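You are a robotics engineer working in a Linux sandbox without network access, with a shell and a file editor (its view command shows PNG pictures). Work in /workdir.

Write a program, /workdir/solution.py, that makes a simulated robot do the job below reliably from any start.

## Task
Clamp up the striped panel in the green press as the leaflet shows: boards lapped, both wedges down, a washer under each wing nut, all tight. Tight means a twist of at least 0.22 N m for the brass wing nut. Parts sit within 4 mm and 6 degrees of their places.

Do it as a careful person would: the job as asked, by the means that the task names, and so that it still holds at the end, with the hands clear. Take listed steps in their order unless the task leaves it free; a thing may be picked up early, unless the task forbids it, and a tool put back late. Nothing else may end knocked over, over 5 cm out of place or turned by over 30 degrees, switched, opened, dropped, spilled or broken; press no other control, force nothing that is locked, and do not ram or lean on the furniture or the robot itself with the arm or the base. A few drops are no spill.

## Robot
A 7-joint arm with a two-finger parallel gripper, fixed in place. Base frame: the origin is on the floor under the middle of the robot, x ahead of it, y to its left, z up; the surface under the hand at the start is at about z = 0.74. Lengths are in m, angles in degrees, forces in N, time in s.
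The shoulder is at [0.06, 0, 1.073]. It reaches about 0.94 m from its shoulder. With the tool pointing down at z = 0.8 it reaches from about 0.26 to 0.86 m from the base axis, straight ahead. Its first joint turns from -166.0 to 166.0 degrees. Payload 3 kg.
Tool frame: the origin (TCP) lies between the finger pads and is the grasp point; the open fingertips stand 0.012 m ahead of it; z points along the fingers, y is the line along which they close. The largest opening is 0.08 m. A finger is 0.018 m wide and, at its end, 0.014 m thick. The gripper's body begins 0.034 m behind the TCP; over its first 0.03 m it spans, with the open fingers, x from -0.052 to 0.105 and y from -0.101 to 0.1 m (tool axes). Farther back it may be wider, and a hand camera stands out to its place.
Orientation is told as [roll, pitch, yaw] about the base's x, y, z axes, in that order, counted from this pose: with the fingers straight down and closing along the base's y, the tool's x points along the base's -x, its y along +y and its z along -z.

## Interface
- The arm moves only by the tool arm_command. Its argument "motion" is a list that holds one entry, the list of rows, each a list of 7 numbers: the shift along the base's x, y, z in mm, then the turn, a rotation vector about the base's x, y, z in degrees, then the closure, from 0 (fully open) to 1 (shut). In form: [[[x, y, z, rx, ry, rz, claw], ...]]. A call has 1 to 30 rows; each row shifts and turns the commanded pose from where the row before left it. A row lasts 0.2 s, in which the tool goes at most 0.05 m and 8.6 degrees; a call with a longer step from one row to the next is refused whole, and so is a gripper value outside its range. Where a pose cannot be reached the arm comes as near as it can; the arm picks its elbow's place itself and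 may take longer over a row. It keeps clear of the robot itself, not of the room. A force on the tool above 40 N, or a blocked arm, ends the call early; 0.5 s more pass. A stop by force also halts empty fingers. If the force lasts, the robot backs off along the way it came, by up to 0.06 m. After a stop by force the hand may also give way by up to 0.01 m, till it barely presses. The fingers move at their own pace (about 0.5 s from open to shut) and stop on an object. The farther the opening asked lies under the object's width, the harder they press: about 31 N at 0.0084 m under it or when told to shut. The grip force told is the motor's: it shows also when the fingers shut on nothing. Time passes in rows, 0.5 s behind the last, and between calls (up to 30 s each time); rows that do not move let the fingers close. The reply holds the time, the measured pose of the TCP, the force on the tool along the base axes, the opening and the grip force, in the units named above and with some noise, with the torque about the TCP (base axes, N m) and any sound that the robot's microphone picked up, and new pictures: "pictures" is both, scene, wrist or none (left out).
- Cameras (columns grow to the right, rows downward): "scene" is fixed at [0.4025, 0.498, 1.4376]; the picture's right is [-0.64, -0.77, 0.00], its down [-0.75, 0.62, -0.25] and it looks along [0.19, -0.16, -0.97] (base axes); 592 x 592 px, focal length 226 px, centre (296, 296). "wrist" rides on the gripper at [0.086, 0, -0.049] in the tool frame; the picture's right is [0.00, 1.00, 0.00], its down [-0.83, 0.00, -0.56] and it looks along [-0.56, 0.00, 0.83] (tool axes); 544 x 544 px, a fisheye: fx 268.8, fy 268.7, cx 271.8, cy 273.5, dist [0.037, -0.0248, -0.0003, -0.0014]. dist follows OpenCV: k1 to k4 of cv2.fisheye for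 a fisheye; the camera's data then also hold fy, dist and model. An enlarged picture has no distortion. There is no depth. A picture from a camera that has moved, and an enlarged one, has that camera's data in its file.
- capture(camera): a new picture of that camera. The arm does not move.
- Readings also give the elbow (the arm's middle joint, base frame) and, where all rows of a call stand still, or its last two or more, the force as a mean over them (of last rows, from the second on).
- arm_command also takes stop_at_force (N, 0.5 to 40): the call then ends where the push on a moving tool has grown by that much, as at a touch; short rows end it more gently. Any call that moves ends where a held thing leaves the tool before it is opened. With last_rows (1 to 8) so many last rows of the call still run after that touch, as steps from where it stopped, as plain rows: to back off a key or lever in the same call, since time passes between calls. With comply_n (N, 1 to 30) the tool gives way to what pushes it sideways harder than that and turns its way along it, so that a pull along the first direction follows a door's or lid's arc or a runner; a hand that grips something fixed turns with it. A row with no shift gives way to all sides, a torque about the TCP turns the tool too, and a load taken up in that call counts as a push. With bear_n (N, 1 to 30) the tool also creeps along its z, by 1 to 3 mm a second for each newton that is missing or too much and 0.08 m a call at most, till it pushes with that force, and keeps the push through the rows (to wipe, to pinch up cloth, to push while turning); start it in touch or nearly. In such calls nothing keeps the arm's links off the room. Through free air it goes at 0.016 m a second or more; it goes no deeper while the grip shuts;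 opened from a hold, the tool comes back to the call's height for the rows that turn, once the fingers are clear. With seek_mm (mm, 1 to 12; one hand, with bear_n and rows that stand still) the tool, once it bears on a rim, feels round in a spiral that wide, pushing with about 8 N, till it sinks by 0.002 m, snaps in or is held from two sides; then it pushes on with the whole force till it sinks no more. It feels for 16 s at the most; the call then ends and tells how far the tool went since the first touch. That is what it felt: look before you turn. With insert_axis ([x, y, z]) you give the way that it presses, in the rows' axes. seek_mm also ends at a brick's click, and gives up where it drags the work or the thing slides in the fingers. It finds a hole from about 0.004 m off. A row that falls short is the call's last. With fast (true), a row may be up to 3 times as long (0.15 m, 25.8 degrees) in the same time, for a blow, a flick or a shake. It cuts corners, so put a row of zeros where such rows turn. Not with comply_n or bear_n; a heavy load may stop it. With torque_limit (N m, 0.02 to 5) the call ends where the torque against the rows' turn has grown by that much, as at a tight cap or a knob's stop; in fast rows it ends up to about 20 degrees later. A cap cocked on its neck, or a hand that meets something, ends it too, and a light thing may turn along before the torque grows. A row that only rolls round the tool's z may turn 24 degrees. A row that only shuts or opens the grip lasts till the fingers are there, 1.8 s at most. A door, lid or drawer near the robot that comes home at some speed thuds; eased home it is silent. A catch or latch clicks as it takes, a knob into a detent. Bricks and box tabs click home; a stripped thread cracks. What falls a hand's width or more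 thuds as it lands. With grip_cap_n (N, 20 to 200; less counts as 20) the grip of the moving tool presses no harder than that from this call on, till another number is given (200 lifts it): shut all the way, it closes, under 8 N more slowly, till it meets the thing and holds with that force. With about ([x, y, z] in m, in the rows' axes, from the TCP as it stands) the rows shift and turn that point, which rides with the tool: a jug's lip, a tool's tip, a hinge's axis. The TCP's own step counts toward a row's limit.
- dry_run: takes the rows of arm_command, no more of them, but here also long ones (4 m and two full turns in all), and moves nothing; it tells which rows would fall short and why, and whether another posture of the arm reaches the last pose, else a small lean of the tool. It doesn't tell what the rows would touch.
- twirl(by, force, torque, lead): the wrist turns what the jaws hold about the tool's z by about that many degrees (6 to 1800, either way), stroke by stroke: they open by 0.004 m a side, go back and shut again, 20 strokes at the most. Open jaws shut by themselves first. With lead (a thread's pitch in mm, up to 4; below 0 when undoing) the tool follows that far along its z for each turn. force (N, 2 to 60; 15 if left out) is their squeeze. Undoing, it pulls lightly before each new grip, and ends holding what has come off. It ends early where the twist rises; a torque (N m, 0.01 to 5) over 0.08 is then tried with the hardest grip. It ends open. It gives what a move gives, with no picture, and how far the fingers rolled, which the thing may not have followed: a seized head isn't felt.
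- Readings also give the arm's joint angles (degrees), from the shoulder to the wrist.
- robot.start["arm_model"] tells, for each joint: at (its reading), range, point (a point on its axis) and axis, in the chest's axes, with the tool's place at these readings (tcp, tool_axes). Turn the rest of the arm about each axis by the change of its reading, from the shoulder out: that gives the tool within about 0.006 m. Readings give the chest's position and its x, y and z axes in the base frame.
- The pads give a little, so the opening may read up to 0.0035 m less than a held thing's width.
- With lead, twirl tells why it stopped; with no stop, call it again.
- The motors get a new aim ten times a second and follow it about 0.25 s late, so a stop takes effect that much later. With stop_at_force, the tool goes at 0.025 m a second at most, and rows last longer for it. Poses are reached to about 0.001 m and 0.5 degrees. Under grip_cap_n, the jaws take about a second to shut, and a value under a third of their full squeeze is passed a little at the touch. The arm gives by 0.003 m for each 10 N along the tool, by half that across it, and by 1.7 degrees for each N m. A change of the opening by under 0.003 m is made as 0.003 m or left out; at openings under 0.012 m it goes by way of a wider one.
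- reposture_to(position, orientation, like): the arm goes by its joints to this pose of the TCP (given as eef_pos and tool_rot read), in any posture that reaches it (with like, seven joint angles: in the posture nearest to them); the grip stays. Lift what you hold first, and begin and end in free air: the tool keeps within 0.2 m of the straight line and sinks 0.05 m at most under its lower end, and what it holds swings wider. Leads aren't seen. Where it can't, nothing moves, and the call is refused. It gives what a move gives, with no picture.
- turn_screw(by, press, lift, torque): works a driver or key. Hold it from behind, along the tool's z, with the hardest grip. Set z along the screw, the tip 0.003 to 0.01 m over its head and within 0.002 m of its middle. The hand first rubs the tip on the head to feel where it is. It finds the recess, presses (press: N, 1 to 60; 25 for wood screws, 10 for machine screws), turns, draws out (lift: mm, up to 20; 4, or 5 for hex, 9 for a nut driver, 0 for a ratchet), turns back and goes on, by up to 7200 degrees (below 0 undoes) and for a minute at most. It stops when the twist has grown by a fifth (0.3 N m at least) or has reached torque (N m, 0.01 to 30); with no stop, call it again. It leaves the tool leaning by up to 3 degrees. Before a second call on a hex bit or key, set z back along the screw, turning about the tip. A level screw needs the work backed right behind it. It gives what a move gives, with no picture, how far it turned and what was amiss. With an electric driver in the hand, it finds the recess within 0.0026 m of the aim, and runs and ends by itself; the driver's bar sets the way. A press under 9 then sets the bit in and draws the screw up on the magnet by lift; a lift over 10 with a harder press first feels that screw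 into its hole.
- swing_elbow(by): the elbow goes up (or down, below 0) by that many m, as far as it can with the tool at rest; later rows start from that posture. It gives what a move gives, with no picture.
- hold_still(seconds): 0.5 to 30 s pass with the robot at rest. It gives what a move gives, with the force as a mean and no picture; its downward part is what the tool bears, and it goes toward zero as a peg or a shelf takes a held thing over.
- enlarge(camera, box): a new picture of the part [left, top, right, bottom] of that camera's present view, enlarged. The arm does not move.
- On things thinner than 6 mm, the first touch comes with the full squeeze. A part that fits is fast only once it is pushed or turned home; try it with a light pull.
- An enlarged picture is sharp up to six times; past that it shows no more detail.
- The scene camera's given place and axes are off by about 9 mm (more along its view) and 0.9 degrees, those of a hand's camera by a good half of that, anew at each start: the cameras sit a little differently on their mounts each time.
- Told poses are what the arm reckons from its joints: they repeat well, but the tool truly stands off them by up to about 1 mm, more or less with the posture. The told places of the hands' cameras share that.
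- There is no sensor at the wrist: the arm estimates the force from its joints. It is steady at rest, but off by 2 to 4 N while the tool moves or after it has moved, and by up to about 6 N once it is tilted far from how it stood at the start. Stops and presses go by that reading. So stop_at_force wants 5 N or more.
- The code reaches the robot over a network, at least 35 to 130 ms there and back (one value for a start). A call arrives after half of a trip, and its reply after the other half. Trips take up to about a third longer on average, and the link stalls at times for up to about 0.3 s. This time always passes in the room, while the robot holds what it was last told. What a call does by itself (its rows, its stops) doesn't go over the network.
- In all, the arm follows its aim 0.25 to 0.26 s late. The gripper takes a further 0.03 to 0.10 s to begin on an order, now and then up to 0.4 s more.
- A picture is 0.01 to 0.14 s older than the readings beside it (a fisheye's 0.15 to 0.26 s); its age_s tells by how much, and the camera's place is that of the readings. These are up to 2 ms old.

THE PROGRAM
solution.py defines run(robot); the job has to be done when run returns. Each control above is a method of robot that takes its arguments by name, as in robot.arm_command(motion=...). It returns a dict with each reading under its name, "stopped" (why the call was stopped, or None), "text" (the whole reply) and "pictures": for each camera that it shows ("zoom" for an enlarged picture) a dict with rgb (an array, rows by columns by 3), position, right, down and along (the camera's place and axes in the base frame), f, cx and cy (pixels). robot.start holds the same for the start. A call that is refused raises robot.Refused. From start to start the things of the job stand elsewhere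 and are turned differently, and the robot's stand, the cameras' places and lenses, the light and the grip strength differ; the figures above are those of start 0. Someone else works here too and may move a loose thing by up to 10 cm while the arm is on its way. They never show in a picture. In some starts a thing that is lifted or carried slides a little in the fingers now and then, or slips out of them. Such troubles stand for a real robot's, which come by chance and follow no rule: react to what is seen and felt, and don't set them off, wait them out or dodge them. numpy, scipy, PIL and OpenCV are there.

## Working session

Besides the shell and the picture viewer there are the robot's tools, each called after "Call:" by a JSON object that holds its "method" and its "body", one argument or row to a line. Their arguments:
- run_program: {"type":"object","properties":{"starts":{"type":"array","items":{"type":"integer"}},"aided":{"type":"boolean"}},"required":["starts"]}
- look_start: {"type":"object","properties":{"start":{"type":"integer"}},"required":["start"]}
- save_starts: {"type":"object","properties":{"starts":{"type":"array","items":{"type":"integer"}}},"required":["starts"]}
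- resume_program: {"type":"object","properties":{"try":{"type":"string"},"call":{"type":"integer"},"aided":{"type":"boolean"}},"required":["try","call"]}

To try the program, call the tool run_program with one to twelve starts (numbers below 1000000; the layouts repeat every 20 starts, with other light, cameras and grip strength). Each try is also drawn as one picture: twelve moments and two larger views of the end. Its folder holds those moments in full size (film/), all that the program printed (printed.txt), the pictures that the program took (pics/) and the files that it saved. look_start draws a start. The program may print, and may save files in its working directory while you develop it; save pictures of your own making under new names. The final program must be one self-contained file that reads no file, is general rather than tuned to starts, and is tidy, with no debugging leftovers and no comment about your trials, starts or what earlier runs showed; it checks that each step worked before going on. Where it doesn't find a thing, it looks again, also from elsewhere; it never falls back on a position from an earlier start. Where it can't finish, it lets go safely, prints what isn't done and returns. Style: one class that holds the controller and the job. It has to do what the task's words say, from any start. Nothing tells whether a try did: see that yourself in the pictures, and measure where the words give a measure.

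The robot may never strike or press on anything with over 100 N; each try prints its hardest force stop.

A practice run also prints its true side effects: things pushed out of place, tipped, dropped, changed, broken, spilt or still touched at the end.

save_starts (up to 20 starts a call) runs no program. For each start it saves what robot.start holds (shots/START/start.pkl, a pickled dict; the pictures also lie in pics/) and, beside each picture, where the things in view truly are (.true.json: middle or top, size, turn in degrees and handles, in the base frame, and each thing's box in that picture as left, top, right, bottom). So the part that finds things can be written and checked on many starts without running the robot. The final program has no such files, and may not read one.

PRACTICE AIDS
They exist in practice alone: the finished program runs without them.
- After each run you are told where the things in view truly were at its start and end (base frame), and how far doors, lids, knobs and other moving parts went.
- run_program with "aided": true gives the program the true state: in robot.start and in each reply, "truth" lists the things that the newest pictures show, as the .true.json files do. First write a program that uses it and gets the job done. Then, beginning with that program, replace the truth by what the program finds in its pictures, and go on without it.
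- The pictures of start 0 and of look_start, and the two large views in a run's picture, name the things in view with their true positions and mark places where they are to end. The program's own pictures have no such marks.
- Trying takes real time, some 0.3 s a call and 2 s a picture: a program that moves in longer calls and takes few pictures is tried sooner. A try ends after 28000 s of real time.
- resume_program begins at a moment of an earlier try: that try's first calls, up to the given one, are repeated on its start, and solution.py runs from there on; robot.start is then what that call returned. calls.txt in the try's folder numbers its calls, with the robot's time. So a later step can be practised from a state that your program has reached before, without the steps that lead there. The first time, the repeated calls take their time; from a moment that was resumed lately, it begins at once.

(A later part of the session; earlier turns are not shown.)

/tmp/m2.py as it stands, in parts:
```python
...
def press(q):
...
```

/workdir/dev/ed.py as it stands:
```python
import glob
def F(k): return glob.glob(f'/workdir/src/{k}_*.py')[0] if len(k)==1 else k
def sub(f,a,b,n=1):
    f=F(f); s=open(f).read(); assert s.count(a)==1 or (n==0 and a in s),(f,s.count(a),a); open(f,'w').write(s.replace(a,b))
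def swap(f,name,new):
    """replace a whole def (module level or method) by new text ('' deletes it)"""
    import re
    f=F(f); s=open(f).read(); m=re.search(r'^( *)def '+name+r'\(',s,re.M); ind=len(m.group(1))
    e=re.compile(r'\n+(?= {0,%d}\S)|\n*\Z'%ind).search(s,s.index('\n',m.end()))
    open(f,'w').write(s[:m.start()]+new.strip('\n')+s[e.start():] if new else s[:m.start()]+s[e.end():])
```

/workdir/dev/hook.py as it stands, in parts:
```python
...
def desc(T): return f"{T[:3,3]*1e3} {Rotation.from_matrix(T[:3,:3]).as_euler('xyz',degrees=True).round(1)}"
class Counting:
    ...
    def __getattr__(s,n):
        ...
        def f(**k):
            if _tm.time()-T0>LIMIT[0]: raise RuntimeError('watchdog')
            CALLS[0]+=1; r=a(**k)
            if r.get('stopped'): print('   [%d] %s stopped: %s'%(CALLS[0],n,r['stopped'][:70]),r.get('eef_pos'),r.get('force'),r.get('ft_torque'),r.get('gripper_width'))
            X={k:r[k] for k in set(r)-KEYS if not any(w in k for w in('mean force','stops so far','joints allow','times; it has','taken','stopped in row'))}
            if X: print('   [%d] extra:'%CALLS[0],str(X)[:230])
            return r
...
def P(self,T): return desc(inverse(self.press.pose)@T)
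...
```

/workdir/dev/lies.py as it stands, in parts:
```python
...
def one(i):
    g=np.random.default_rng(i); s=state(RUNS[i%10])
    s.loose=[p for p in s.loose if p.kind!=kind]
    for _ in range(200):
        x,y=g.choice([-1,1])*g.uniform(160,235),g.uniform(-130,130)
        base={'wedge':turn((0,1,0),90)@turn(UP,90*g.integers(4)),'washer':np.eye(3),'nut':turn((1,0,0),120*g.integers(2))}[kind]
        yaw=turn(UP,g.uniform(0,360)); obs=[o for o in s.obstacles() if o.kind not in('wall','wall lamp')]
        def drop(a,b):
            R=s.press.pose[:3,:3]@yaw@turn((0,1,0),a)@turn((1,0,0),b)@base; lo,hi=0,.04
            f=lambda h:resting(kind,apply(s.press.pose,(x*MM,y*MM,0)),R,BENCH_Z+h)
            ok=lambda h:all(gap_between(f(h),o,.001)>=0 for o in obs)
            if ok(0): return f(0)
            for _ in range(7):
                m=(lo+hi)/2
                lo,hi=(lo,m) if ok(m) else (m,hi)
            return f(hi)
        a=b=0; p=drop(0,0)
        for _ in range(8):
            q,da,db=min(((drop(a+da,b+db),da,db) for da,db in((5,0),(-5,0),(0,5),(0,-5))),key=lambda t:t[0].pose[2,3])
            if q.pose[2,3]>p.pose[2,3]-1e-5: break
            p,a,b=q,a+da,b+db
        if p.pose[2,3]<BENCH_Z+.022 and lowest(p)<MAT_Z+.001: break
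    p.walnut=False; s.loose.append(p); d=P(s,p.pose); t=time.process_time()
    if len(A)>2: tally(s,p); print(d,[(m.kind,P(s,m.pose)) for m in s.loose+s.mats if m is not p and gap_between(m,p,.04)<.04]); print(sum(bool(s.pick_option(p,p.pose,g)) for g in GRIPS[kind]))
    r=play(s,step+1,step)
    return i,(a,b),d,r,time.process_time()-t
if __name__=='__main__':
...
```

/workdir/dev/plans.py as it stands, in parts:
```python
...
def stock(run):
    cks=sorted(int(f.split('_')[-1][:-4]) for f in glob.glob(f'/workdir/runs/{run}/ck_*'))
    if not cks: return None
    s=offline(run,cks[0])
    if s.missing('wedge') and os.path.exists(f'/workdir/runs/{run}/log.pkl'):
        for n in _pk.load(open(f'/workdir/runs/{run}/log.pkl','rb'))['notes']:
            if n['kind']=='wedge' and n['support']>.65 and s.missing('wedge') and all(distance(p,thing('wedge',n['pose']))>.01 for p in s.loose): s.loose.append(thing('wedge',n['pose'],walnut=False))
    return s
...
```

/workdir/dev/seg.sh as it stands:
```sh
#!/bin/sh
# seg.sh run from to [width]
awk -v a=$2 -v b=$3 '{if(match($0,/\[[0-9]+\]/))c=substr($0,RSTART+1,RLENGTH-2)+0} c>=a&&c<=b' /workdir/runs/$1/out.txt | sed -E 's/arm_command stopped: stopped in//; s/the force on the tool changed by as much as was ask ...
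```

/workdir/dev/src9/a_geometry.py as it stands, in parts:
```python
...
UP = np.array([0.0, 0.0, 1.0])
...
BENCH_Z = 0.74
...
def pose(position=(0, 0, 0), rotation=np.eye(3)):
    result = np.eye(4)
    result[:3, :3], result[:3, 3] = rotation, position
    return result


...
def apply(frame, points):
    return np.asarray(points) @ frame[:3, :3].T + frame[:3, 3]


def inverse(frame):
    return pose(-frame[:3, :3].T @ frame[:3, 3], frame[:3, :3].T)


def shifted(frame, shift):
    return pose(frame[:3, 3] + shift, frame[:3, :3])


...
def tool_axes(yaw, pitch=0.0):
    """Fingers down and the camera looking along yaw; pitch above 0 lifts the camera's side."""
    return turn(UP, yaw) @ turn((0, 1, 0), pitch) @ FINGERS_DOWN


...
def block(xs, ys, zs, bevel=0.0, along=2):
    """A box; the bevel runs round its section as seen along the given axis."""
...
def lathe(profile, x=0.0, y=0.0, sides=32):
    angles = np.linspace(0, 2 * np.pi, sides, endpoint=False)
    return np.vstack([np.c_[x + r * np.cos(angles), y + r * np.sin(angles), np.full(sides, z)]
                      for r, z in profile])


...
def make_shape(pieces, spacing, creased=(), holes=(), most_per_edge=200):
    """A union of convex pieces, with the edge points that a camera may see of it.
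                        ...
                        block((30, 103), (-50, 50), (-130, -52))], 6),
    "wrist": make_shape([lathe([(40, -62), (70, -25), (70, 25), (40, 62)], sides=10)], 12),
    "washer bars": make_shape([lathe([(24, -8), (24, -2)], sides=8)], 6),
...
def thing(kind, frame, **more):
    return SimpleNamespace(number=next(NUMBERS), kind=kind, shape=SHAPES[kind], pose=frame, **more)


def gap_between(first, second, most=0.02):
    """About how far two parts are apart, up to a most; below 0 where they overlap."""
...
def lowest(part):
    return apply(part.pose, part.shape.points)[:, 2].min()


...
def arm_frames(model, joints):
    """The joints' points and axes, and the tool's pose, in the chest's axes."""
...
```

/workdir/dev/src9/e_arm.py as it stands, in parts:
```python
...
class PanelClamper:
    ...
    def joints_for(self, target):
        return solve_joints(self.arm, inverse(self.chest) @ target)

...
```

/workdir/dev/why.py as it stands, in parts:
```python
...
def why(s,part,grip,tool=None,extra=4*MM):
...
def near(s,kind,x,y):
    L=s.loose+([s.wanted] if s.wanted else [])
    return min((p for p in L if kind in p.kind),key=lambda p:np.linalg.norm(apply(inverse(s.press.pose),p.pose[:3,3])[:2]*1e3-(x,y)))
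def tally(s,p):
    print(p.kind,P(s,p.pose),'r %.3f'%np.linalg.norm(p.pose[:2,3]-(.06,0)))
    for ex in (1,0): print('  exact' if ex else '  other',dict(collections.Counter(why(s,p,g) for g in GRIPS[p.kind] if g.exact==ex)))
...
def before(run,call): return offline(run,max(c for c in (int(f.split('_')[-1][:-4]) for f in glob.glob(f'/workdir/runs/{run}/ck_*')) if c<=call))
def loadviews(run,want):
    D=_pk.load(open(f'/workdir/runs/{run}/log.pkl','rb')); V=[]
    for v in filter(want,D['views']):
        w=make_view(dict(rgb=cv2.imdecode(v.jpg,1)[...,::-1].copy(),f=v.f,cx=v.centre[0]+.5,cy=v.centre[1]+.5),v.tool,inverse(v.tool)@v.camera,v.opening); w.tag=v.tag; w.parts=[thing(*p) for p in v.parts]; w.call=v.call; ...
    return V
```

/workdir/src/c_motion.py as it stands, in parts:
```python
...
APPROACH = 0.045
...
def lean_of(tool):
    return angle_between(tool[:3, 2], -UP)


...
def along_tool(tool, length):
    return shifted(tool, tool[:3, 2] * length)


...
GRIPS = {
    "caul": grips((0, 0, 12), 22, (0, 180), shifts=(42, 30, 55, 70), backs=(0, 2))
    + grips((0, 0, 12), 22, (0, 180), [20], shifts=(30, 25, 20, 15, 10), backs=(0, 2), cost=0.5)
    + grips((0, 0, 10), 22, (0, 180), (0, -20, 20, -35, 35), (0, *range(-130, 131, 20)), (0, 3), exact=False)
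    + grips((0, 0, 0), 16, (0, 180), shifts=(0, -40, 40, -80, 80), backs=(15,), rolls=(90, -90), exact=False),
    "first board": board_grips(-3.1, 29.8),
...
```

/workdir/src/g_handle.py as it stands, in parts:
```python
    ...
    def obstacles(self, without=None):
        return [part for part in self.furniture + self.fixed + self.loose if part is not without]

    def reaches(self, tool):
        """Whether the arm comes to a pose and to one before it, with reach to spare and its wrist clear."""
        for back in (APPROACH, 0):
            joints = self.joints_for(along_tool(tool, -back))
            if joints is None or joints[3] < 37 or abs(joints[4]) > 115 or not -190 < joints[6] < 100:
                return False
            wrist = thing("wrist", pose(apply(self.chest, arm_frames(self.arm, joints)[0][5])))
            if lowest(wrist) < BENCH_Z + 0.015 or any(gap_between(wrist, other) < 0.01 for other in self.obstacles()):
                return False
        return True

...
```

```bash
cd /workdir && grep -nE "stopped|extra" runs/037_start106/out.txt runs/037_start116/out.txt | grep -v -E "torque|as much as" | cut -c1-260; sh dev/seg.sh 037_start115 555 680 150 | grep -v "press moved"
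```

```text
runs/037_start106/out.txt:133:   [472] arm_command stopped: stopped in row 16: the force on the tool passed its limit at 40 N (the [0.4518, -0.0191, 0.8242] [1.1, -0.8, 1.4] [-0.01, 0.21, 0.13] 0.0
runs/037_start116/out.txt:169:   [611] arm_command stopped: stopped in row 8: the force on the tool passed its limit at 40 N (the  [0.3547, 0.2859, 0.8215] [0.3, 0.5, -1.6] [-0.04, -0.13, 0.19] 0.0212
runs/037_start116/out.txt:307:   [1156] extra: {'the wrist leant on something, up to 25 N': ''}
runs/037_start116/out.txt:308:   [1157] extra: {'the wrist leant on something, up to 31 N': '', 'hardest press of base, trunk or arm so far': '31 N'}
runs/037_start116/out.txt:309:   [1158] extra: {'the wrist leant on something, up to 31 N': '', 'hardest press of base, trunk or arm so far': '31 N'}
runs/037_start116/out.txt:310:   [1159] extra: {'hardest press of base, trunk or arm so far': '31 N'}
runs/037_start116/out.txt:311:   [1161] extra: {'hardest press of base, trunk or arm so far': '31 N'}
runs/037_start116/out.txt:312:   [1163] extra: {'hardest press of base, trunk or arm so far': '31 N'}
runs/037_start116/out.txt:315:   [1165] extra: {'hardest press of base, trunk or arm so far': '31 N'}
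runs/037_start116/out.txt:316:   [1166] extra: {'hardest press of base, trunk or arm so far': '31 N'}
runs/037_start116/out.txt:318:   [1168] extra: {'hardest press of base, trunk or arm so far': '31 N'}
runs/037_start116/out.txt:319:   [1169] extra: {'hardest press of base, trunk or arm so far': '31 N'}
runs/037_start116/out.txt:320:   [1170] extra: {'hardest press of base, trunk or arm so far': '31 N'}
runs/037_start116/out.txt:321:   [1171] extra: {'hardest press of base, trunk or arm so far': '31 N'}
runs/037_start116/out.txt:322:   [1172] extra: {'hardest press of base, trunk or arm so far': '31 N'}
runs/037_start116/out.txt:323:   [1173] extra: {'hardest press of base, trunk or arm so far': '31 N'}
runs/037_start116/out.txt:325:   [1175] extra: {'hardest press of base, trunk or arm so far': '31 N'}
runs/037_start116/out.txt:327:   [1178] extra: {'hardest press of base, trunk or arm so far': '31 N'}
runs/037_start116/out.txt:329:   [1180] extra: {'hardest press of base, trunk or arm so far': '31 N'}
runs/037_start116/out.txt:330:   [1181] extra: {'hardest press of base, trunk or arm so far': '31 N'}
runs/037_start116/out.txt:331:   [1182] extra: {'hardest press of base, trunk or arm so far': '31 N'}
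runs/037_start116/out.txt:332:   [1183] extra: {'hardest press of base, trunk or arm so far': '31 N'}
runs/037_start116/out.txt:333:   [1184] extra: {'hardest press of base, trunk or arm so far': '31 N'}
runs/037_start116/out.txt:334:   [1185] extra: {'hardest press of base, trunk or arm so far': '31 N'}
runs/037_start116/out.txt:335:   [1186] extra: {'hardest press of base, trunk or arm so far': '31 N'}
runs/037_start116/out.txt:337:   [1187] extra: {'hardest press of base, trunk or arm so far': '31 N'}
runs/037_start116/out.txt:339:   [1188] extra: {'hardest press of base, trunk or arm so far': '31 N'}
runs/037_start116/out.txt:340:   [1189] extra: {'hardest press of base, trunk or arm so far': '31 N'}
runs/037_start116/out.txt:343:   [1191] extra: {'hardest press of base, trunk or arm so far': '31 N'}
runs/037_start116/out.txt:344:   [1192] extra: {'hardest press of base, trunk or arm so far': '31 N'}
runs/037_start116/out.txt:345:   [1193] extra: {'hardest press of base, trunk or arm so far': '31 N'}
runs/037_start116/out.txt:346:   [1194] extra: {'hardest press of base, trunk or arm so far': '31 N'}
runs/037_start116/out.txt:347:   [1195] extra: {'hardest press of base, trunk or arm so far': '31 N'}
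runs/037_start116/out.txt:348:   [1196] extra: {'hardest press of base, trunk or arm so far': '31 N'}
runs/037_start116/out.txt:350:   [1198] extra: {'hardest press of base, trunk or arm so far': '31 N'}
runs/037_start116/out.txt:351:   [1199] extra: {'hardest press of base, trunk or arm so far': '31 N'}
runs/037_start116/out.txt:352:   [1200] extra: {'hardest press of base, trunk or arm so far': '31 N'}
runs/037_start116/out.txt:353:   [1201] extra: {'hardest press of base, trunk or arm so far': '31 N'}
runs/037_start116/out.txt:354:   [1202] extra: {'hardest press of base, trunk or arm so far': '31 N'}
runs/037_start116/out.txt:355:   [1203] extra: {'hardest press of base, trunk or arm so far': '31 N'}
runs/037_start116/out.txt:356:   [1204] extra: {'hardest press of base, trunk or arm so far': '31 N'}
runs/037_start116/out.txt:357:   [1205] extra: {'hardest press of base, trunk or arm so far': '31 N'}
runs/037_start116/out.txt:358:   [1206] extra: {'hardest press of base, trunk or arm so far': '31 N'}
runs/037_start116/out.txt:359:   [1207] extra: {'hardest press of base, trunk or arm so far': '31 N'}
runs/037_start116/out.txt:360:   [1208] extra: {'hardest press of base, trunk or arm so far': '31 N'}
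runs/037_start116/out.txt:361:   [1209] extra: {'hardest press of base, trunk or arm so far': '31 N'}
runs/037_start116/out.txt:362:   [1210] extra: {'hardest press of base, trunk or arm so far': '31 N'}
runs/037_start116/out.txt:363:   [1211] extra: {'hardest press of base, trunk or arm so far': '31 N'}
runs/037_start116/out.txt:364:   [1212] extra: {'hardest press of base, trunk or arm so far': '31 N'}
runs/037_start116/out.txt:365:   [1213] extra: {'hardest press of base, trunk or arm so far': '31 N'}
runs/037_start116/out.txt:366:   [1214] extra: {'hardest press of base, trunk or arm so far': '31 N'}
runs/037_start116/out.txt:367:   [1215] extra: {'hardest press of base, trunk or arm so far': '31 N'}
runs/037_start116/out.txt:368:   [1216] extra: {'hardest press of base, trunk or arm so far': '31 N'}
runs/037_start116/out.txt:369:   [1217] extra: {'hardest press of base, trunk or arm so far': '31 N'}
runs/037_start116/out.txt:370:   [1218] extra: {'hardest press of base, trunk or arm so far': '31 N'}
runs/037_start116/out.txt:371:   [1219] extra: {'hardest press of base, trunk or arm so far': '31 N'}
runs/037_start116/out.txt:372:   [1220] extra: {'hardest press of base, trunk or arm so far': '31 N'}
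runs/037_start116/out.txt:373:   [1221] extra: {'hardest press of base, trunk or arm so far': '31 N'}
runs/037_start116/out.txt:374:   [1222] extra: {'hardest press of base, trunk or arm so far': '31 N'}
runs/037_start116/out.txt:376:   [1224] extra: {'hardest press of base, trunk or arm so far': '31 N'}
runs/037_start116/out.txt:377:   [1225] extra: {'hardest press of base, trunk or arm so far': '31 N'}
runs/037_start116/out.txt:378:   [1226] extra: {'hardest press of base, trunk or arm so far': '31 N'}
runs/037_start116/out.txt:379:   [1227] extra: {'hardest press of base, trunk or arm so far': '31 N'}
runs/037_start116/out.txt:380:   [1228] extra: {'hardest press of base, trunk or arm so far': '31 N'}
runs/037_start116/out.txt:381:   [1229] extra: {'hardest press of base, trunk or arm so far': '31 N'}
runs/037_start116/out.txt:382:   [1230] extra: {'hardest press of base, trunk or arm so far': '31 N'}
runs/037_start116/out.txt:383:   [1231] extra: {'hardest press of base, trunk or arm so far': '31 N'}
runs/037_start116/out.txt:384:   [1232] extra: {'hardest press of base, trunk or arm so far': '31 N'}
runs/037_start116/out.txt:385:   [1233] extra: {'hardest press of base, trunk or arm so far': '31 N'}
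runs/037_start116/out.txt:386:   [1234] extra: {'hardest press of base, trunk or arm so far': '31 N'}
runs/037_start116/out.txt:387:   [1235] extra: {'hardest press of base, trunk or arm so far': '31 N'}
runs/037_start116/out.txt:388:   [1236] extra: {'hardest press of base, trunk or arm so far': '31 N'}
runs/037_start116/out.txt:389:   [1237] extra: {'hardest press of base, trunk or arm so far': '31 N'}
runs/037_start116/out.txt:390:   [1238] extra: {'hardest press of base, trunk or arm so far': '31 N'}
runs/037_start116/out.txt:391:   [1239] extra: {'hardest press of base, trunk or arm so far': '31 N'}
runs/037_start116/out.txt:392:   [1240] extra: {'hardest press of base, trunk or arm so far': '31 N'}
runs/037_start116/out.txt:393:   [1241] extra: {'hardest press of base, trunk or arm so far': '31 N'}
runs/037_start116/out.txt:394:   [1242] extra: {'hardest press of base, trunk or arm so far': '31 N'}
runs/037_start116/out.txt:395:   [1243] extra: {'hardest press of base, trunk or arm so far': '31 N'}
runs/037_start116/out.txt:396:   [1244] extra: {'hardest press of base, trunk or arm so far': '31 N'}
runs/037_start116/out.txt:397:   [1245] extra: {'hardest press of base, trunk or arm so far': '31 N'}
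runs/037_start116/out.txt:400:   [1247] extra: {'hardest press of base, trunk or arm so far': '31 N'}
runs/037_start116/out.txt:401:   [1248] extra: {'hardest press of base, trunk or arm so far': '31 N'}
runs/037_start116/out.txt:402:   [1249] extra: {'hardest press of base, trunk or arm so far': '31 N'}
runs/037_start116/out.txt:403:   [1250] extra: {'hardest press of base, trunk or arm so far': '31 N'}
runs/037_start116/out.txt:404:   [1251] extra: {'hardest press of base, trunk or arm so far': '31 N'}
runs/037_start116/out.txt:407:   [1254] extra: {'hardest press of base, trunk or arm so far': '31 N'}
runs/037_start116/out.txt:408:   [1255] extra: {'hardest press of base, trunk or arm so far': '31 N'}
runs/037_start116/out.txt:409:   [1256] extra: {'hardest press of base, trunk or arm so far': '31 N'}
runs/037_start116/out.txt:410:   [1257] extra: {'hardest press of base, trunk or arm so far': '31 N'}
runs/037_start116/out.txt:411:   [1258] extra: {'hardest press of base, trunk or arm so far': '31 N'}
runs/037_start116/out.txt:412:   [1259] extra: {'hardest press of base, trunk or arm so far': '31 N'}
runs/037_start116/out.txt:413:   [1260] extra: {'hardest press of base, trunk or arm so far': '31 N'}
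runs/037_start116/out.txt:414:   [1261] extra: {'hardest press of base, trunk or arm so far': '31 N'}
runs/037_start116/out.txt:417:   [1263] extra: {'hardest press of base, trunk or arm so far': '31 N'}
runs/037_start116/out.txt:418:   [1264] extra: {'hardest press of base, trunk or arm so far': '31 N'}
runs/037_start116/out.txt:419:   [1265] extra: {'hardest press of base, trunk or arm so far': '31 N'}
runs/037_start116/out.txt:420:   [1266] extra: {'hardest press of base, trunk or arm so far': '31 N'}
runs/037_start116/out.txt:421:   [1267] extra: {'hardest press of base, trunk or arm so far': '31 N'}
runs/037_start116/out.txt:424:   [1269] extra: {'hardest press of base, trunk or arm so far': '31 N'}
runs/037_start116/out.txt:425:   [1270] extra: {'hardest press of base, trunk or arm so far': '31 N'}
runs/037_start116/out.txt:426:   [1271] extra: {'hardest press of base, trunk or arm so far': '31 N'}
runs/037_start116/out.txt:427:   [1272] extra: {'hardest press of base, trunk or arm so far': '31 N'}
runs/037_start116/out.txt:428:   [1273] extra: {'hardest press of base, trunk or arm so far': '31 N'}
runs/037_start116/out.txt:431:   [1275] extra: {'hardest press of base, trunk or arm so far': '31 N'}
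runs/037_start116/out.txt:432:   [1276] extra: {'hardest press of base, trunk or arm so far': '31 N'}
runs/037_start116/out.txt:433:   [1277] extra: {'hardest press of base, trunk or arm so far': '31 N'}
runs/037_start116/out.txt:434:   [1278] extra: {'hardest press of base, trunk or arm so far': '31 N'}
runs/037_start116/out.txt:435:   [1279] extra: {'hardest press of base, trunk or arm so far': '31 N'}
runs/037_start116/out.txt:437:   [1280] extra: {'hardest press of base, trunk or arm so far': '31 N'}
runs/037_start116/out.txt:438:   [1281] extra: {'hardest press of base, trunk or arm so far': '31 N'}
runs/037_start116/out.txt:442:   [1283] extra: {'hardest press of base, trunk or arm so far': '31 N'}
runs/037_start116/out.txt:443:   [1284] extra: {'hardest press of base, trunk or arm so far': '31 N'}
runs/037_start116/out.txt:444:   [1285] extra: {'hardest press of base, trunk or arm so far': '31 N'}
runs/037_start116/out.txt:447:   [1288] extra: {'hardest press of base, trunk or arm so far': '31 N'}
runs/037_start116/out.txt:448:   [1289] extra: {'hardest press of base, trunk or arm so far': '31 N'}
runs/037_start116/out.txt:449:   [1290] extra: {'hardest press of base, trunk or arm so far': '31 N'}
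runs/037_start116/out.txt:450:   [1291] extra: {'hardest press of base, trunk or arm so far': '31 N'}
runs/037_start116/out.txt:451:   [1292] extra: {'hardest press of base, trunk or arm so far': '31 N'}
runs/037_start116/out.txt:452:   [1293] extra: {'hardest press of base, trunk or arm so far': '31 N'}
runs/037_start116/out.txt:453:   [1294] extra: {'hardest press of base, trunk or arm so far': '31 N'}
runs/037_start116/out.txt:454:   [1295] extra: {'hardest press of base, trunk or arm so far': '31 N'}
runs/037_start116/out.txt:457:   [1297] extra: {'hardest press of base, trunk or arm so far': '31 N'}
runs/037_start116/out.txt:458:   [1298] extra: {'hardest press of base, trunk or arm so far': '31 N'}
runs/037_start116/out.txt:459:   [1299] extra: {'hardest press of base, trunk or arm so far': '31 N'}
runs/037_start116/out.txt:460:   [1300] extra: {'hardest press of base, trunk or arm so far': '31 N'}
runs/037_start116/out.txt:461:   [1301] extra: {'hardest press of base, trunk or arm so far': '31 N'}
runs/037_start116/out.txt:464:   [1303] extra: {'hardest press of base, trunk or arm so far': '31 N'}
runs/037_start116/out.txt:465:   [1304] extra: {'hardest press of base, trunk or arm so far': '31 N'}
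runs/037_start116/out.txt:466:   [1305] extra: {'hardest press of base, trunk or arm so far': '31 N'}
runs/037_start116/out.txt:468:   [1306] extra: {'hardest press of base, trunk or arm so far': '31 N'}
runs/037_start116/out.txt:469:   [1307] extra: {'hardest press of base, trunk or arm so far': '31 N'}
runs/037_start116/out.txt:473:   [1309] extra: {'hardest press of base, trunk or arm so far': '31 N'}
runs/037_start116/out.txt:474:   [1310] extra: {'hardest press of base, trunk or arm so far': '31 N'}
runs/037_start116/out.txt:475:   [1311] extra: {'hardest press of base, trunk or arm so far': '31 N'}
runs/037_start116/out.txt:478:   [1314] extra: {'hardest press of base, trunk or arm so far': '31 N'}
runs/037_start116/out.txt:479:   [1315] extra: {'hardest press of base, trunk or arm so far': '31 N'}
runs/037_start116/out.txt:480:   [1316] extra: {'hardest press of base, trunk or arm so far': '31 N'}
runs/037_start116/out.txt:481:   [1317] extra: {'hardest press of base, trunk or arm so far': '31 N'}
runs/037_start116/out.txt:482:   [1318] extra: {'hardest press of base, trunk or arm so far': '31 N'}
runs/037_start116/out.txt:483:   [1319] extra: {'hardest press of base, trunk or arm so far': '31 N'}
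runs/037_start116/out.txt:485:   [1320] extra: {'hardest press of base, trunk or arm so far': '31 N'}
runs/037_start116/out.txt:486:   [1321] extra: {'hardest press of base, trunk or arm so far': '31 N'}
runs/037_start116/out.txt:490:   [1323] extra: {'hardest press of base, trunk or arm so far': '31 N'}
runs/037_start116/out.txt:491:   [1324] extra: {'hardest press of base, trunk or arm so far': '31 N'}
runs/037_start116/out.txt:492:   [1325] extra: {'hardest press of base, trunk or arm so far': '31 N'}
runs/037_start116/out.txt:493:   [1326] extra: {'hardest press of base, trunk or arm so far': '31 N'}
runs/037_start116/out.txt:496:   [1329] extra: {'hardest press of base, trunk or arm so far': '31 N'}
runs/037_start116/out.txt:497:   [1330] extra: {'hardest press of base, trunk or arm so far': '31 N'}
runs/037_start116/out.txt:498:   [1331] extra: {'hardest press of base, trunk or arm so far': '31 N'}
runs/037_start116/out.txt:499:   [1332] extra: {'hardest press of base, trunk or arm so far': '31 N'}
runs/037_start116/out.txt:500:   [1333] extra: {'hardest press of base, trunk or arm so far': '31 N'}
runs/037_start116/out.txt:501:   [1334] extra: {'hardest press of base, trunk or arm so far': '31 N'}
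runs/037_start116/out.txt:503:   [1335] extra: {'hardest press of base, trunk or arm so far': '31 N'}
runs/037_start116/out.txt:504:   [1336] extra: {'hardest press of base, trunk or arm so far': '31 N'}
runs/037_start116/out.txt:508:   [1338] extra: {'hardest press of base, trunk or arm so far': '31 N'}
runs/037_start116/out.txt:509:   [1339] extra: {'hardest press of base, trunk or arm so far': '31 N'}
runs/037_start116/out.txt:510:   [1340] extra: {'hardest press of base, trunk or arm so far': '31 N'}
runs/037_start116/out.txt:513:   [1343] extra: {'hardest press of base, trunk or arm so far': '31 N'}
runs/037_start116/out.txt:514:   [1344] extra: {'hardest press of base, trunk or arm so far': '31 N'}
runs/037_start116/out.txt:515:   [1345] extra: {'hardest press of base, trunk or arm so far': '31 N'}
runs/037_start116/out.txt:516:   [1346] extra: {'hardest press of base, trunk or arm so far': '31 N'}
runs/037_start116/out.txt:517:   [1347] extra: {'hardest press of base, trunk or arm so far': '31 N'}
runs/037_start116/out.txt:518:   [1348] extra: {'hardest press of base, trunk or arm so far': '31 N'}
runs/037_start116/out.txt:520:   [1349] extra: {'hardest press of base, trunk or arm so far': '31 N'}
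runs/037_start116/out.txt:521:   [1350] extra: {'hardest press of base, trunk or arm so far': '31 N'}
runs/037_start116/out.txt:525:   [1352] extra: {'hardest press of base, trunk or arm so far': '31 N'}
runs/037_start116/out.txt:526:   [1353] extra: {'hardest press of base, trunk or arm so far': '31 N'}
runs/037_start116/out.txt:527:   [1354] extra: {'hardest press of base, trunk or arm so far': '31 N'}
runs/037_start116/out.txt:530:   [1357] extra: {'hardest press of base, trunk or arm so far': '31 N'}
runs/037_start116/out.txt:531:   [1358] extra: {'hardest press of base, trunk or arm so far': '31 N'}
runs/037_start116/out.txt:532:   [1359] extra: {'hardest press of base, trunk or arm so far': '31 N'}
runs/037_start116/out.txt:533:   [1360] extra: {'hardest press of base, trunk or arm so far': '31 N'}
runs/037_start116/out.txt:534:   [1361] extra: {'hardest press of base, trunk or arm so far': '31 N'}
runs/037_start116/out.txt:535:   [1362] extra: {'hardest press of base, trunk or arm so far': '31 N'}
runs/037_start116/out.txt:537:   [1363] extra: {'hardest press of base, trunk or arm so far': '31 N'}
runs/037_start116/out.txt:538:   [1364] extra: {'hardest press of base, trunk or arm so far': '31 N'}
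runs/037_start116/out.txt:542:   [1366] extra: {'hardest press of base, trunk or arm so far': '31 N'}
runs/037_start116/out.txt:543:   [1367] extra: {'hardest press of base, trunk or arm so far': '31 N'}
runs/037_start116/out.txt:544:   [1368] extra: {'hardest press of base, trunk or arm so far': '31 N'}
runs/037_start116/out.txt:547:   [1371] extra: {'hardest press of base, trunk or arm so far': '31 N'}
runs/037_start116/out.txt:548:   [1372] extra: {'hardest press of base, trunk or arm so far': '31 N'}
runs/037_start116/out.txt:549:   [1373] extra: {'hardest press of base, trunk or arm so far': '31 N'}
runs/037_start116/out.txt:550:   [1374] extra: {'hardest press of base, trunk or arm so far': '31 N'}
runs/037_start116/out.txt:551:   [1375] extra: {'hardest press of base, trunk or arm so far': '31 N'}
runs/037_start116/out.txt:552:   [1376] extra: {'hardest press of base, trunk or arm so far': '31 N'}
runs/037_start116/out.txt:554:   [1377] extra: {'hardest press of base, trunk or arm so far': '31 N'}
runs/037_start116/out.txt:555:   [1378] extra: {'hardest press of base, trunk or arm so far': '31 N'}
runs/037_start116/out.txt:559:   [1380] extra: {'hardest press of base, trunk or arm so far': '31 N'}
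runs/037_start116/out.txt:560:   [1381] extra: {'hardest press of base, trunk or arm so far': '31 N'}
runs/037_start116/out.txt:561:   [1382] extra: {'hardest press of base, trunk or arm so far': '31 N'}
runs/037_start116/out.txt:564:   [1385] extra: {'hardest press of base, trunk or arm so far': '31 N'}
runs/037_start116/out.txt:565:   [1386] extra: {'hardest press of base, trunk or arm so far': '31 N'}
runs/037_start116/out.txt:566:   [1387] extra: {'hardest press of base, trunk or arm so far': '31 N'}
runs/037_start116/out.txt:567:   [1388] extra: {'hardest press of base, trunk or arm so far': '31 N'}
runs/037_start116/out.txt:568:   [1389] extra: {'hardest press of base, trunk or arm so far': '31 N'}
runs/037_start116/out.txt:569:   [1390] extra: {'hardest press of base, trunk or arm so far': '31 N'}
runs/037_start116/out.txt:571:   [1391] extra: {'hardest press of base, trunk or arm so far': '31 N'}
runs/037_start116/out.txt:572:   [1392] extra: {'hardest press of base, trunk or arm so far': '31 N'}
runs/037_start116/out.txt:577:   [1394] extra: {'hardest press of base, trunk or arm so far': '31 N'}
runs/037_start116/out.txt:578:   [1395] extra: {'hardest press of base, trunk or arm so far': '31 N'}
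runs/037_start116/out.txt:579:   [1396] extra: {'hardest press of base, trunk or arm so far': '31 N'}
 [560] insert [132.38 56.34 61.78] [179.7 0.4 -90.1] [2. 0.7 -0.4] Tz 0.13 open 22.1
 [563] placed washer [131.81 55.82 48.51] [0.1 0. 90. ] sup 0.74 
== call 563 t=797 cpu=60 real=1422 washer
 plan washer [419.31 55.75 -1.8 ] [0. 0.3 51.4] grip [0. 0. 10.8] [180. 0. 165.] slack 5.0 drop 1.0 risk 1.1 cost 1.3 to [132. -56. 48.4] [0. 0. 105.]
 plan washer [418.79 16.17 -1.89] [0.1 0.2 53.9] grip [0. 0. 10.8] [180. 0. 165.] slack 5.0 drop 1.0 risk 1.2 cost 1.4 to [132. -56. 48.4] [0. 0. 105.
 plan washer [419.77 95.27 -1.98] [0. 0.4 51.9] grip [0. 0. 10.8] [180. 0. 165.] slack 5.0 drop 1.0 risk 1.3 cost 1.5 to [132. -56. 48.4] [0. 0. 105.]
A try with the washer failed: the washer is no longer where it was.
[593] washer22 washer [418.81 59.68 -1.81] [0. 0.3 50.6] sup 0.93 
 plan washer [419.1 15.87 -1.89] [0.1 0.2 53.8] grip [0. 0. 10.8] [180. 0. 165.] slack 5.0 drop 1.0 risk 1.2 cost 1.4 to [132. -56. 48.4] [0. 0. 105.]
 plan washer [420.18 94.97 -1.98] [0. 0.4 51.8] grip [0. 0. 10.8] [180. 0. 180.] slack 5.0 drop 1.0 risk 1.3 cost 1.5 to [132. -56. 48.4] [0. 0. 90.]
 plan washer [418.81 59.68 -1.81] [0. 0.3 50.6] grip [0. 0. 10.8] [180. 0. 180.] slack 5.0 drop 1.0 risk 1.1 cost 1.3 to [132. -56. 48.4] [0. 0. 90.]
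 [598] again [0.35 0.24 -0.15] rot 0.2 sup 0.81
 [609] in hand [-0.06 -0.08 0.36] [0.07 -0.07 0. ] sup [0.7 0.7 0.7 0.7 0.71 0.7 ] open 22.6 
 [617] insert [131.85 -55.55 61.19] [179.5 0.1 -89.8] [1.7 0.7 -1.4] Tz 0.16 open 22.6
 [620] placed washer [131.59 -55.89 48.47] [0.1 -0.1 90. ] sup 0.78 
== call 620 t=879 cpu=67 real=1559 washer
 plan washer [419.18 15.33 -1.89] [0.1 0.2 53.8] grip [0. 0. 10.8] [180. 0. 165.] slack 5.0 drop 2.0 risk 1.2 cost 1.6 to [-132. 56. 48.4] [0. 0. 105.
 plan washer [420.27 94.43 -1.98] [0. 0.4 51.8] grip [0. 0. 10.8] [180. 0. 165.] slack 5.0 drop 2.0 risk 1.3 cost 1.7 to [-132. 56. 48.4] [0. 0. 105.]
A try with the washer failed: the washer is no longer where it was.
[648] washer23 washer [419.08 20.47 -2.02] [-0.1 0.3 52.3] sup 0.93 
 plan washer [420.58 95.19 -1.98] [0. 0.4 51.9] grip [0. 0. 10.8] [180. 0. 165.] slack 5.0 drop 2.0 risk 1.3 cost 1.7 to [-132. 56. 48.4] [0. 0. 105.]
 plan washer [419.08 20.47 -2.02] [-0.1 0.3 52.3] grip [0. 0. 10.8] [180. 0. 15.] slack 5.0 drop 2.0 risk 1.3 cost 1.7 to [-132. 56. 48.4] [0. 0. -105
A try with the washer failed: the washer is no longer where it was.
[678] washer24 washer [419.29 100.1 -1.87] [0. 0.4 52.4] sup 0.94 
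 plan washer [419.13 20.63 -2.02] [-0.1 0.3 52.4] grip [0. 0. 10.8] [180. 0. 15.] slack 5.0 drop 2.0 risk 1.3 cost 1.7 to [-132. 56. 48.4] [0. 0. -105
 plan washer [419.29 100.1 -1.87] [0. 0.4 52.4] grip [0. 0. 10.8] [180. 0. -15.] slack 5.0 drop 2.0 risk 1.2 cost 1.6 to [-132. 56. 48.4] [0. 0. -75.]
```

```bash
cd /workdir && sed -i "s/('mean force',/('mean force','hardest press',/" dev/hook.py && sh dev/seg.sh 037_start116 590 622 200 | grep -v "plan.*none"; echo; sh dev/seg.sh 037_start116 1140 1175 200 | grep -v "hardest press of base, trunk or arm so far': '31 N'}$"; sed -n '1150,1162p;606,613p' runs/037_start116/calls.txt | cut -c1-200; sh dev/seg.sh 037_start106 460 480 200
```

```text
 [594] again [0.22 0.63 0.1 ] rot 0.3 sup 0.60
 press moved [-1.11 -1.49] sup 0.89
 press moved [-0.17 0.18] sup 0.91
 [605] in hand [-0.48 0.07 -0.96] [-0.04 0.27 0.08] sup [0.77 0.79 0.76 0.79 0.78 0.49] open 21.2 
 [611] row 8: the force on the tool passed its limit at 40 N (the [0.3547, 0.2859, 0.8215] [0.3, 0.5, -1.6] [-0.04, -0.13, 0.19] 0.0212
 press moved [0.34 -0.16] sup 0.91
 press moved [-0.03 0.21] sup 0.91
 [619] in hand [-0.45 0.01 -1.11] [-0.03 0.51 0.02] sup [0.79 0.79 0.77 0.79 0.75 0.5 ] open 21.2 

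[1143] nut31 nut [308.16 80.78 -1.38] [123.1 0.3 -3.1] sup 0.60 
 plan nut [308.16 80.78 -1.38] [123.1 0.3 -3.1] none
 plan nut [308.16 80.78 -1.38] [123.1 0.3 -3.1] grip [0. 8.32 3.09] [-0. -84. 90.] slack 2.0 drop 4.0 risk 3.2 cost 26.1 to [307.45 65.92 -1.48] [40. 0. 87.1]
 [1146] again [0.17 0.07 0.09] rot 0.4 sup 0.78
 [1155] in hand [-0.75 0. 0.87] [0.06 0.19 -0.09] sup [0.77 0.8 0.8 0.8 0.8 0.8 ] open 38.9 
 [1156] extra: {'the wrist leant on something, up to 25 N': ''}
[1164] nut32 nut [296.52 68.09 -6.73] [-0.1 0.3 90.4] sup 0.65 
 plan nut [296.52 68.09 -6.73] [-0.1 0.3 90.4] grip [0. 0. 10.5] [180. 0. 157.5] slack 5.0 drop 0.0 risk 0.0 cost 0.0 to [-132. -56. 63.1] [0. 0. -75.]
 [1167] again [-0.48 -0.12 0.22] rot 0.2 sup 0.78
 press moved [-1.02 0.55] sup 0.76
 press moved [0.27 -0.09] sup 0.89
606 958.8 s arm_command
607 959.6 s arm_command
608 960.7 s arm_command
609 961.5 s arm_command
610 962.5 s arm_command
611 964.6 s arm_command
612 965.8 s arm_command
613 967.6 s arm_command
1150 1714.3 s arm_command
1151 1721.5 s arm_command
1152 1722.6 s arm_command
1153 1722.7 s enlarge
1154 1724.3 s arm_command
1155 1724.4 s enlarge
1156 1727.4 s arm_command
1157 1728.7 s arm_command
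1158 1730.7 s arm_command
1159 1736.6 s arm_command
1160 1736.7 s enlarge
1161 1738.7 s arm_command
1162 1738.8 s enlarge
 [465] in hand [1.17 -0.02 -0.12] [-0.07 0.03 -0.02] sup [0.82 0.82 0.82 0.77 0.77 0.82] open 25.2 
 [467] insert [97.12 -20.89 51.49] [-179.6 0. -90.4] [-1.2 0.1 6.6] Tz 0.22 open 25.2
== call 469 t=668 cpu=63 real=1191 wedge
 [472] row 16: the force on the tool passed its limit at 40 N (the [0.4518, -0.0191, 0.8242] [1.1, -0.8, 1.4] [-0.01, 0.21, 0.13] 0.0
 wedge None [97.4 -22. 26.79] [-0. 0. -0.]
== call 473 t=675 cpu=63 real=1204 wedge
 wedge None [97.4 22. 26.55] [0. 0. 180.]
== call 477 t=682 cpu=63 real=1214 wedge
 wedge None [97.4 -22. 26.59] [-0. 0. -0.]
== call 481 t=689 cpu=63 real=1223 wedge
 plan caul [366.01 -14.89 -3.28] [0.1 -0. -93.6] grip [42. -0. 12.] [180. 0. -0.] slack 5.0 drop 0.0 risk 0.0 cost 0.8 to [0. 56. 38.3] [0. 0. 0.]
```

```bash
cd /workdir && cat > /tmp/t.py <<'EOF'
import sys; sys.argv=sys.argv[:1]
exec(open('/workdir/dev/plans.py').read())
s=before('037_start116',1150)
for v in loadviews('037_start116',lambda v:v.call in(1146,1155)):
    T=v.tool if v.call==1146 else shifted(v.tool,-.03*UP)
    j=s.joints_for(T); print(v.call,P(s,T),lean_of(T),j)
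    print(apply(inverse(s.bench),apply(s.chest,arm_frames(s.arm,j)[0]))*1e3)
print([(m.kind,desc(inverse(s.bench)@m.pose)) for m in s.furniture[:6]]); print(desc(inverse(s.bench)@s.press.pose))
EOF
python3 /tmp/t.py; ls runs/037_start116/film runs/037_start116 | head -40 | tr '\n' ' '; grep -l "leant" runs/0[23]*/out.txt
```

```text
1146 [306.85  53.51  43.85] [179.7  27.1 -93.5] 27.117899211073805 [-16.66  23.4    8.15 156.33  -9.17 -25.94  -6.18]
[[ 204.46 -392.39  333.1 ]
 [ 204.46 -392.39  333.1 ]
 [ 258.87 -279.34  623.11]
 [ 280.73 -206.75  590.72]
 [ 287.07 -118.55  208.06]
 [ 287.07 -118.55  208.06]
 [ 303.96    7.34  152.7 ]]
1155 [312.73  64.48  15.33] [180.  -55.8  -3. ] 55.81797245558729 [ 12.19  31.5   -0.69 130.59 -72.88  59.05 -20.92]
[[ 204.46 -392.39  333.1 ]
 [ 204.46 -392.39  333.1 ]
 [ 195.37 -227.53  602.52]
 [ 192.4  -157.3   559.45]
 [ 185.71   39.2   219.46]
 [ 185.71   39.2   219.46]
 [ 229.61   68.33   91.31]]
[('wall', '[620.   0.   0.] [0. 0. 0.]'), ('wall', '[-620.    0.    0.] [  0.   0. 180.]'), ('wall lamp', '[0. 0. 0.] [0. 0. 0.]'), ('leaflet', '[ 56.93 185.45   1.34] [ 0.4  0.3 90.6]'), ('mat', '[318.01 -10.35   8.  ] [ 0.  0. -3.]'), ('mat', '[-321.35   -2.88    8.  ] [0.  0.  0.8]')]
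[-0.63  0.05 19.79] [ 0.   0.  -0.1]
runs/037_start116: calls.txt ck_1061.pkl ck_1122.pkl ck_1190.pkl ck_1246.pkl ck_1282.pkl ck_1308.pkl ck_1322.pkl ck_1337.pkl ck_1351.pkl ck_1365.pkl ck_1379.pkl ck_1393.pkl ck_1396.pkl ck_170.pkl ck_197.pkl ck_218.pkl ck_243.pkl ck_268.pkl ck_293.pkl ck_343.pkl ck_368.pkl ck_374.pkl ck_399.pkl ck_433.pkl ck_437.pkl ck_530.pkl ck_534.pkl ck_538.pkl ck_542.pkl ck_569.pkl ck_630.pkl ck_655.pkl ck_680.pkl ck_723.pkl ck_748.pkl ck_774.pkl ck_823.pkl ck_908.pkl runs/033_start61/out.txt
runs/033_start64/out.txt
runs/033_start65/out.txt
runs/033_start66/out.txt
runs/033_start70/out.txt
runs/033_start72/out.txt
runs/033_start73/out.txt
runs/033_start75/out.txt
runs/033_start76/out.txt
runs/033_start77/out.txt
runs/033_start79/out.txt
runs/034_start73/out.txt
runs/037_start116/out.txt
```

```bash
cd /workdir && grep -n -B4 -A1 "leant" runs/034_start73/out.txt | sed -E 's/ +/ /g' | cut -c1-190 | head -24
```

```text
143- plan wedge [-350.05 -39.22 0.26] [ 90. 0.7 120.3] grip [ 0. 6.34 14.96] [-180. -65. -90.] slack 5.0 drop 0.0 risk 0.8 cost 5.6 to [-309.51 -77.88 14.26] [ 0. 0.1 87.9] cpu 3.1
144- [504] again [ 0.33 0.63 -0.41] rot 0.5 sup 0.91
145- [512] in hand [1.3 0.13 0.67] [ 0.07 0.51 -0.21] sup [0.94 0.95 0.93 0.74 0.84 0.94] open 24.8 
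146- [516] arm_command stopped: stopped in row 4: the force on the tool passed its limit at 40 N (the [0.3921, 0.4293, 0.8636] [1.4, -0.8, -2.6] [-0.15, 0.2, 0.49] 0.0307
147: [516] extra: {'the wrist leant on something, up to 32 N': ''}
148-A try with the wedge failed: the arm was stopped on its way: stopped in row 4: the force on the tool passed its limit at 40 N (the readings are from after the stop); the commanded pose i
149: [517] extra: {'the wrist leant on something, up to 5 N': ''}
150- [518] arm_command stopped: stopped in row 2: the arm was blocked; the commanded pose is now the m [0.3937, 0.4304, 0.8644] [1.9, -0.1, -0.8] [-0.09, 0.16, 0.39] 0.0307
151: [518] extra: {'the wrist leant on something, up to 17 N': ''}
152: [520] extra: {'the wrist leant on something, up to 5 N': ''}
153- press moved [-0.09 -0.56] sup 0.73
```

```bash
cd /workdir && ls -d runs/0[23][0-9]_* | wc -l; grep -H "A try with" runs/02[5-9]*/out.txt runs/03[0-47]*/out.txt | grep -v 033_ | sed -E 's/\/out.txt:A try with the [a-z ]+ failed//; s/runs\///; s/stopped in row.*//' | awk -F: '{c[$2]++; if(!( ($2,$1) in S)){S[$2,$1]=1; r[$2]=r[$2]" "substr($1,2,2)"/"substr($1,10)}} END{for(k in c) print c[k],k,"|",r[k]}' | sort -rn | cut -c1-200
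```

```text
85
20  the arm was stopped on its way |  29/23 29/34 30/42 30/45 30/46 30/55 30/57 30/58 32/21 32/30 34/73
18  there is no way to take the lapped board. |  30/45 30/52 30/56
12  there is no way to take the wedge. |  30/51 37/119
12  the arm did not reach its goal. |  30/55 32/26
8  the nut is no longer where it was. |  34/70 37/115
7  there is no way to take the nut. |  30/53 37/106
7  the lapped board is no longer where it was. |  30/52 37/101 37/117
6  there is no way to take the caul. |  30/57
6  the washer is no longer where it was. |  34/70 37/115
6  the press is no longer where it was. |  30/42 30/46 30/47 30/58
6  the caul is no longer where it was. |  30/42 30/49 30/51 30/58 37/104 37/105
6  no lapped board was found. |  34/68
2  the nut has slipped out of the fingers. |  30/42
2  the nut does not come to lie as it is needed. |  30/53
2  the first board is no longer where it was. |  30/55 37/106
2  a nut does not stand on its stud. |  30/42 30/58
1  the washer did not come up. |  29/23
1  the nut did not go in. |  30/58
1  the nut did not come up. |  32/28
1  the lapped board does not sit in its place. |  37/101
1  the lapped board did not come up. |  30/51
1  the first board does not sit well in the fingers. |  30/46
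1  the fingers did not get round the lapped board. |  32/30
1  the fingers did not close on a nut's hub. |  30/46
1  the caul has slid too far in the fingers. |  30/49
```

```bash
cd /workdir && python3 - <<'EOF'
exec(open('/workdir/dev/ed.py').read())
sub('a','''    "wrist": make_shape''','''    "flange": make_shape([lathe([(52, -290), (52, -130)], sides=10), block((-35, 35), (-88, 88), (-165, -130))], 12),
    "wrist": make_shape''')
sub('g','''            wrist = thing("wrist", pose(apply(self.chest, arm_frames(self.arm, joints)[0][5])))
            if lowest(wrist) < BENCH_Z + 0.015 or any(gap_between(wrist, other) < 0.01 for other in self.obstacles()):
                return False
''','''            links = [thing("flange", along_tool(tool, -back)),
                     thing("wrist", pose(apply(self.chest, arm_frames(self.arm, joints)[0][5])))]
            if (min(map(lowest, links)) < BENCH_Z + 0.015
                    or any(gap_between(*pair, 0.01) < 0.01 for pair in product(links, self.obstacles()))):
                return False
''')
EOF
cat > /tmp/t.py <<'EOF'
import sys; sys.argv=sys.argv[:1]
exec(open('/workdir/dev/plans.py').read())
s=before('037_start116',1150)
for v in loadviews('037_start116',lambda v:v.call in(1155,)):
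    for d in (0,.01,.02,.03): T=shifted(v.tool,-d*UP); print(s.reaches(T),[(o.kind,round(gap_between(thing('flange',T),o,.03)*1e3)) for o in s.obstacles() if gap_between(thing('flange',T),o,.03)<.03])
EOF
python3 /tmp/t.py; sed -i 's/^    return i,(a,b),d,r/    if len(A)>2: s.loose+=[p]*(p not in s.loose); tally(s,p); print([(m.kind,P(s,m.pose)) for m in s.loose if m.kind=="caul"],sum(bool(s.pick_option(p,p.pose,g)) for g in GRIPS[kind]))\n    return i,(a,b),d,r/' dev/lies.py; python3 dev/lies.py wedge 0 17 38 | grep -v exact | cut -c1-250; sh dev/seg.sh 037_start106 932 975 200 | grep -v "press moved" | head -20
```

```text
True [('nut', 23)]
True [('press', 29), ('nut', 15)]
False [('press', 22), ('caul', 25), ('washer', 23), ('nut', 7)]
False [('press', 14), ('caul', 17), ('washer', 15), ('nut', -1)]
wedge [172.08  15.01  -8.18] [-90.    0.  -12.6] r 0.464
  other {'finger/bench': 83, 'finger/press': 223, 'lean': 1408, 'finger/mat': 93, 'finger/caul': 29}
[172.08  15.01  -8.18] [-90.    0.  -12.6] [('caul', '[212.55  -1.22  -3.39] [ 0.3  0.1 89.5]'), ('mat', '[321.31  -2.51 -11.07] [-0.  -0.  -0.7]')]
0
wedge [172.08  15.01  -8.18] [-90.    0.  -12.6] r 0.464
  other {'finger/bench': 89, 'finger/press': 245, 'lean': 1408, 'finger/mat': 93, 'finger/caul': 1}
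[('caul', '[356.61  -2.76  -3.37] [ 0.2  0.1 89.5]'), ('caul', '[231.31  -1.41  -3.14] [  0.   -0.  -90.7]')] 0
wedge [ 170.13 -110.87   -3.59] [100.    4.9 -27.9] r 0.283
  other {'lean': 1420, 'finger/bench': 49, 'finger/mat': 161, 'finger/caul': 142, 'finger/press': 56, 'body/press': 7, 'body/bench': 1}
[ 170.13 -110.87   -3.59] [100.    4.9 -27.9] [('caul', '[206.8   -5.19  -3.93] [ 0.4 -0.1 87.2]'), ('mat', '[317.53 -10.1  -11.78] [-0. -0. -3.]')]
0
wedge [ 170.13 -110.87   -3.59] [100.    4.9 -27.9] r 0.283
  other {'lean': 1420, 'finger/bench': 58, 'finger/mat': 161, 'reach': 29, 'reach2': 12, 'finger/press': 97, 'body/press': 50, 'ok': 1, 'body/bench': 5, 'finger/caul': 2, 'body/mat': 1}
[('caul', '[353.35 -24.91  -4.03] [ 1.   0.  83.4]'), ('caul', '[227.65  -5.41  -3.78] [-0.  0. 87.]')] 0
17 (0, 0) [172.08  15.01  -8.18] [-90.    0.  -12.6] w[c4 r1.0 l0 t0 d0]:THERE IS NO WA 7.3277574340000005
38 (10, -5) [ 170.13 -110.87   -3.59] [100.    4.9 -27.9] w[c8 r0.0 l0 t0 d0][c3 r0.0 l0 t0 d0][c3 r0.0 l0 t0 d0][c3 r0.0 l0 t0 d0][c3 r0.0 l0 t0 d0]:THE WEDGE DOES 39.689349531000005
Counter({(1, 0, True): 1, (5, 0, True): 1}) 39.689349531000005
 [932] nut gap 0.07 yaw off 0 sup 0.59 0.85 off [0.63 0.48] tool off [0.77 0.43]
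== call 932 t=1312 cpu=83 real=3030 nut
 plan nut [280.3 -200.82 -8.83] [123.2 0.9 -17.3] none
 plan nut [280.3 -200.82 -8.83] [123.2 0.9 -17.3] none
 push nut [280.3 -200.82 -8.83] [123.2 0.9 -17.3] none
A try with the nut failed: there is no way to take the nut.
[959] nut24 nut [281.44 -199.6 -8.55] [123.3 0.8 -17.2] sup 0.66 
 plan nut [281.44 -199.6 -8.55] [123.3 0.8 -17.2] none
 plan nut [281.44 -199.6 -8.55] [123.3 0.8 -17.2] grip [-0. 10.48 7.33] [0. 42. -90.] slack 3.2 drop 1.0 risk 2.8 cost 43.6 to [305.25 51.36 -0.07] [123.4 0.9 176.3]
 [965] again [0.55 -0.51 0.24] rot 0.3 sup 0.75
 [974] in hand [-0.86 -0.23 0.47] [-0.15 -0.65 -0.03] sup [0.62 0.63 0.63 0.63 0.63 0.63] open 39.2 
```

```bash
cd /workdir && cat > /tmp/t.py <<'EOF'
import sys; sys.argv=sys.argv[:1]
exec(open('/workdir/dev/plans.py').read())
s=before('037_start106',932); p=near(s,'nut',280,-200); tally(s,p); print(p.pose[:3,3]); print(s.arm['range'].T)
for g in GRIPS['nut']:
    w=why(s,p,g)
    if w in('ok','reach2') and np.random.rand()<.15: print(w,lean_of(p.pose@g.pose).round(),s.joints_for(p.pose@g.pose),s.joints_for(along_tool(p.pose@g.pose,-APPROACH)))
for r in (.18,.2,.22,.24,.26,.28):
    print(r,[ (pi,int(s.reaches(pose((.06+r,0,.755),tool_axes(0,pi))))) for pi in(-30,-15,0,15,30)])
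s0=stock('037_start106'); print([P(s0,q.pose) for q in s0.loose if q.kind=='nut'])
EOF
python3 /tmp/t.py
```

```text
nut [ 280.3  -200.82   -8.83] [123.2   0.9 -17.3] r 0.261
  exact {'lean': 12}
  other {'lean': 1792, 'finger/bench': 580, 'reach': 18, 'reach2': 2}
[ 0.25 -0.18  0.75]
[[-164.  -99. -164.    6. -164.  -33. -209.]
 [ 164.   99.  164.  174.  164.  179.  119.]]
0.18 [(-30, 0), (-15, 0), (0, 0), (15, 0), (30, 1)]
0.2 [(-30, 0), (-15, 0), (0, 0), (15, 0), (30, 1)]
0.22 [(-30, 0), (-15, 0), (0, 0), (15, 0), (30, 1)]
0.24 [(-30, 0), (-15, 0), (0, 0), (15, 1), (30, 1)]
0.26 [(-30, 0), (-15, 0), (0, 0), (15, 1), (30, 1)]
0.28 [(-30, 0), (-15, 0), (0, 0), (15, 1), (30, 1)]
['[426.63 -37.85  -5.91] [ -0.1   0.1 176.2]', '[423.98 -77.25  -5.83] [ -0.2  -0.  176.3]', '[ 418.14 -173.14   -5.66] [ 0.  -0.2 97. ]', '[ 279.94 -200.     -8.83] [123.2   0.9 -17.3]']
```

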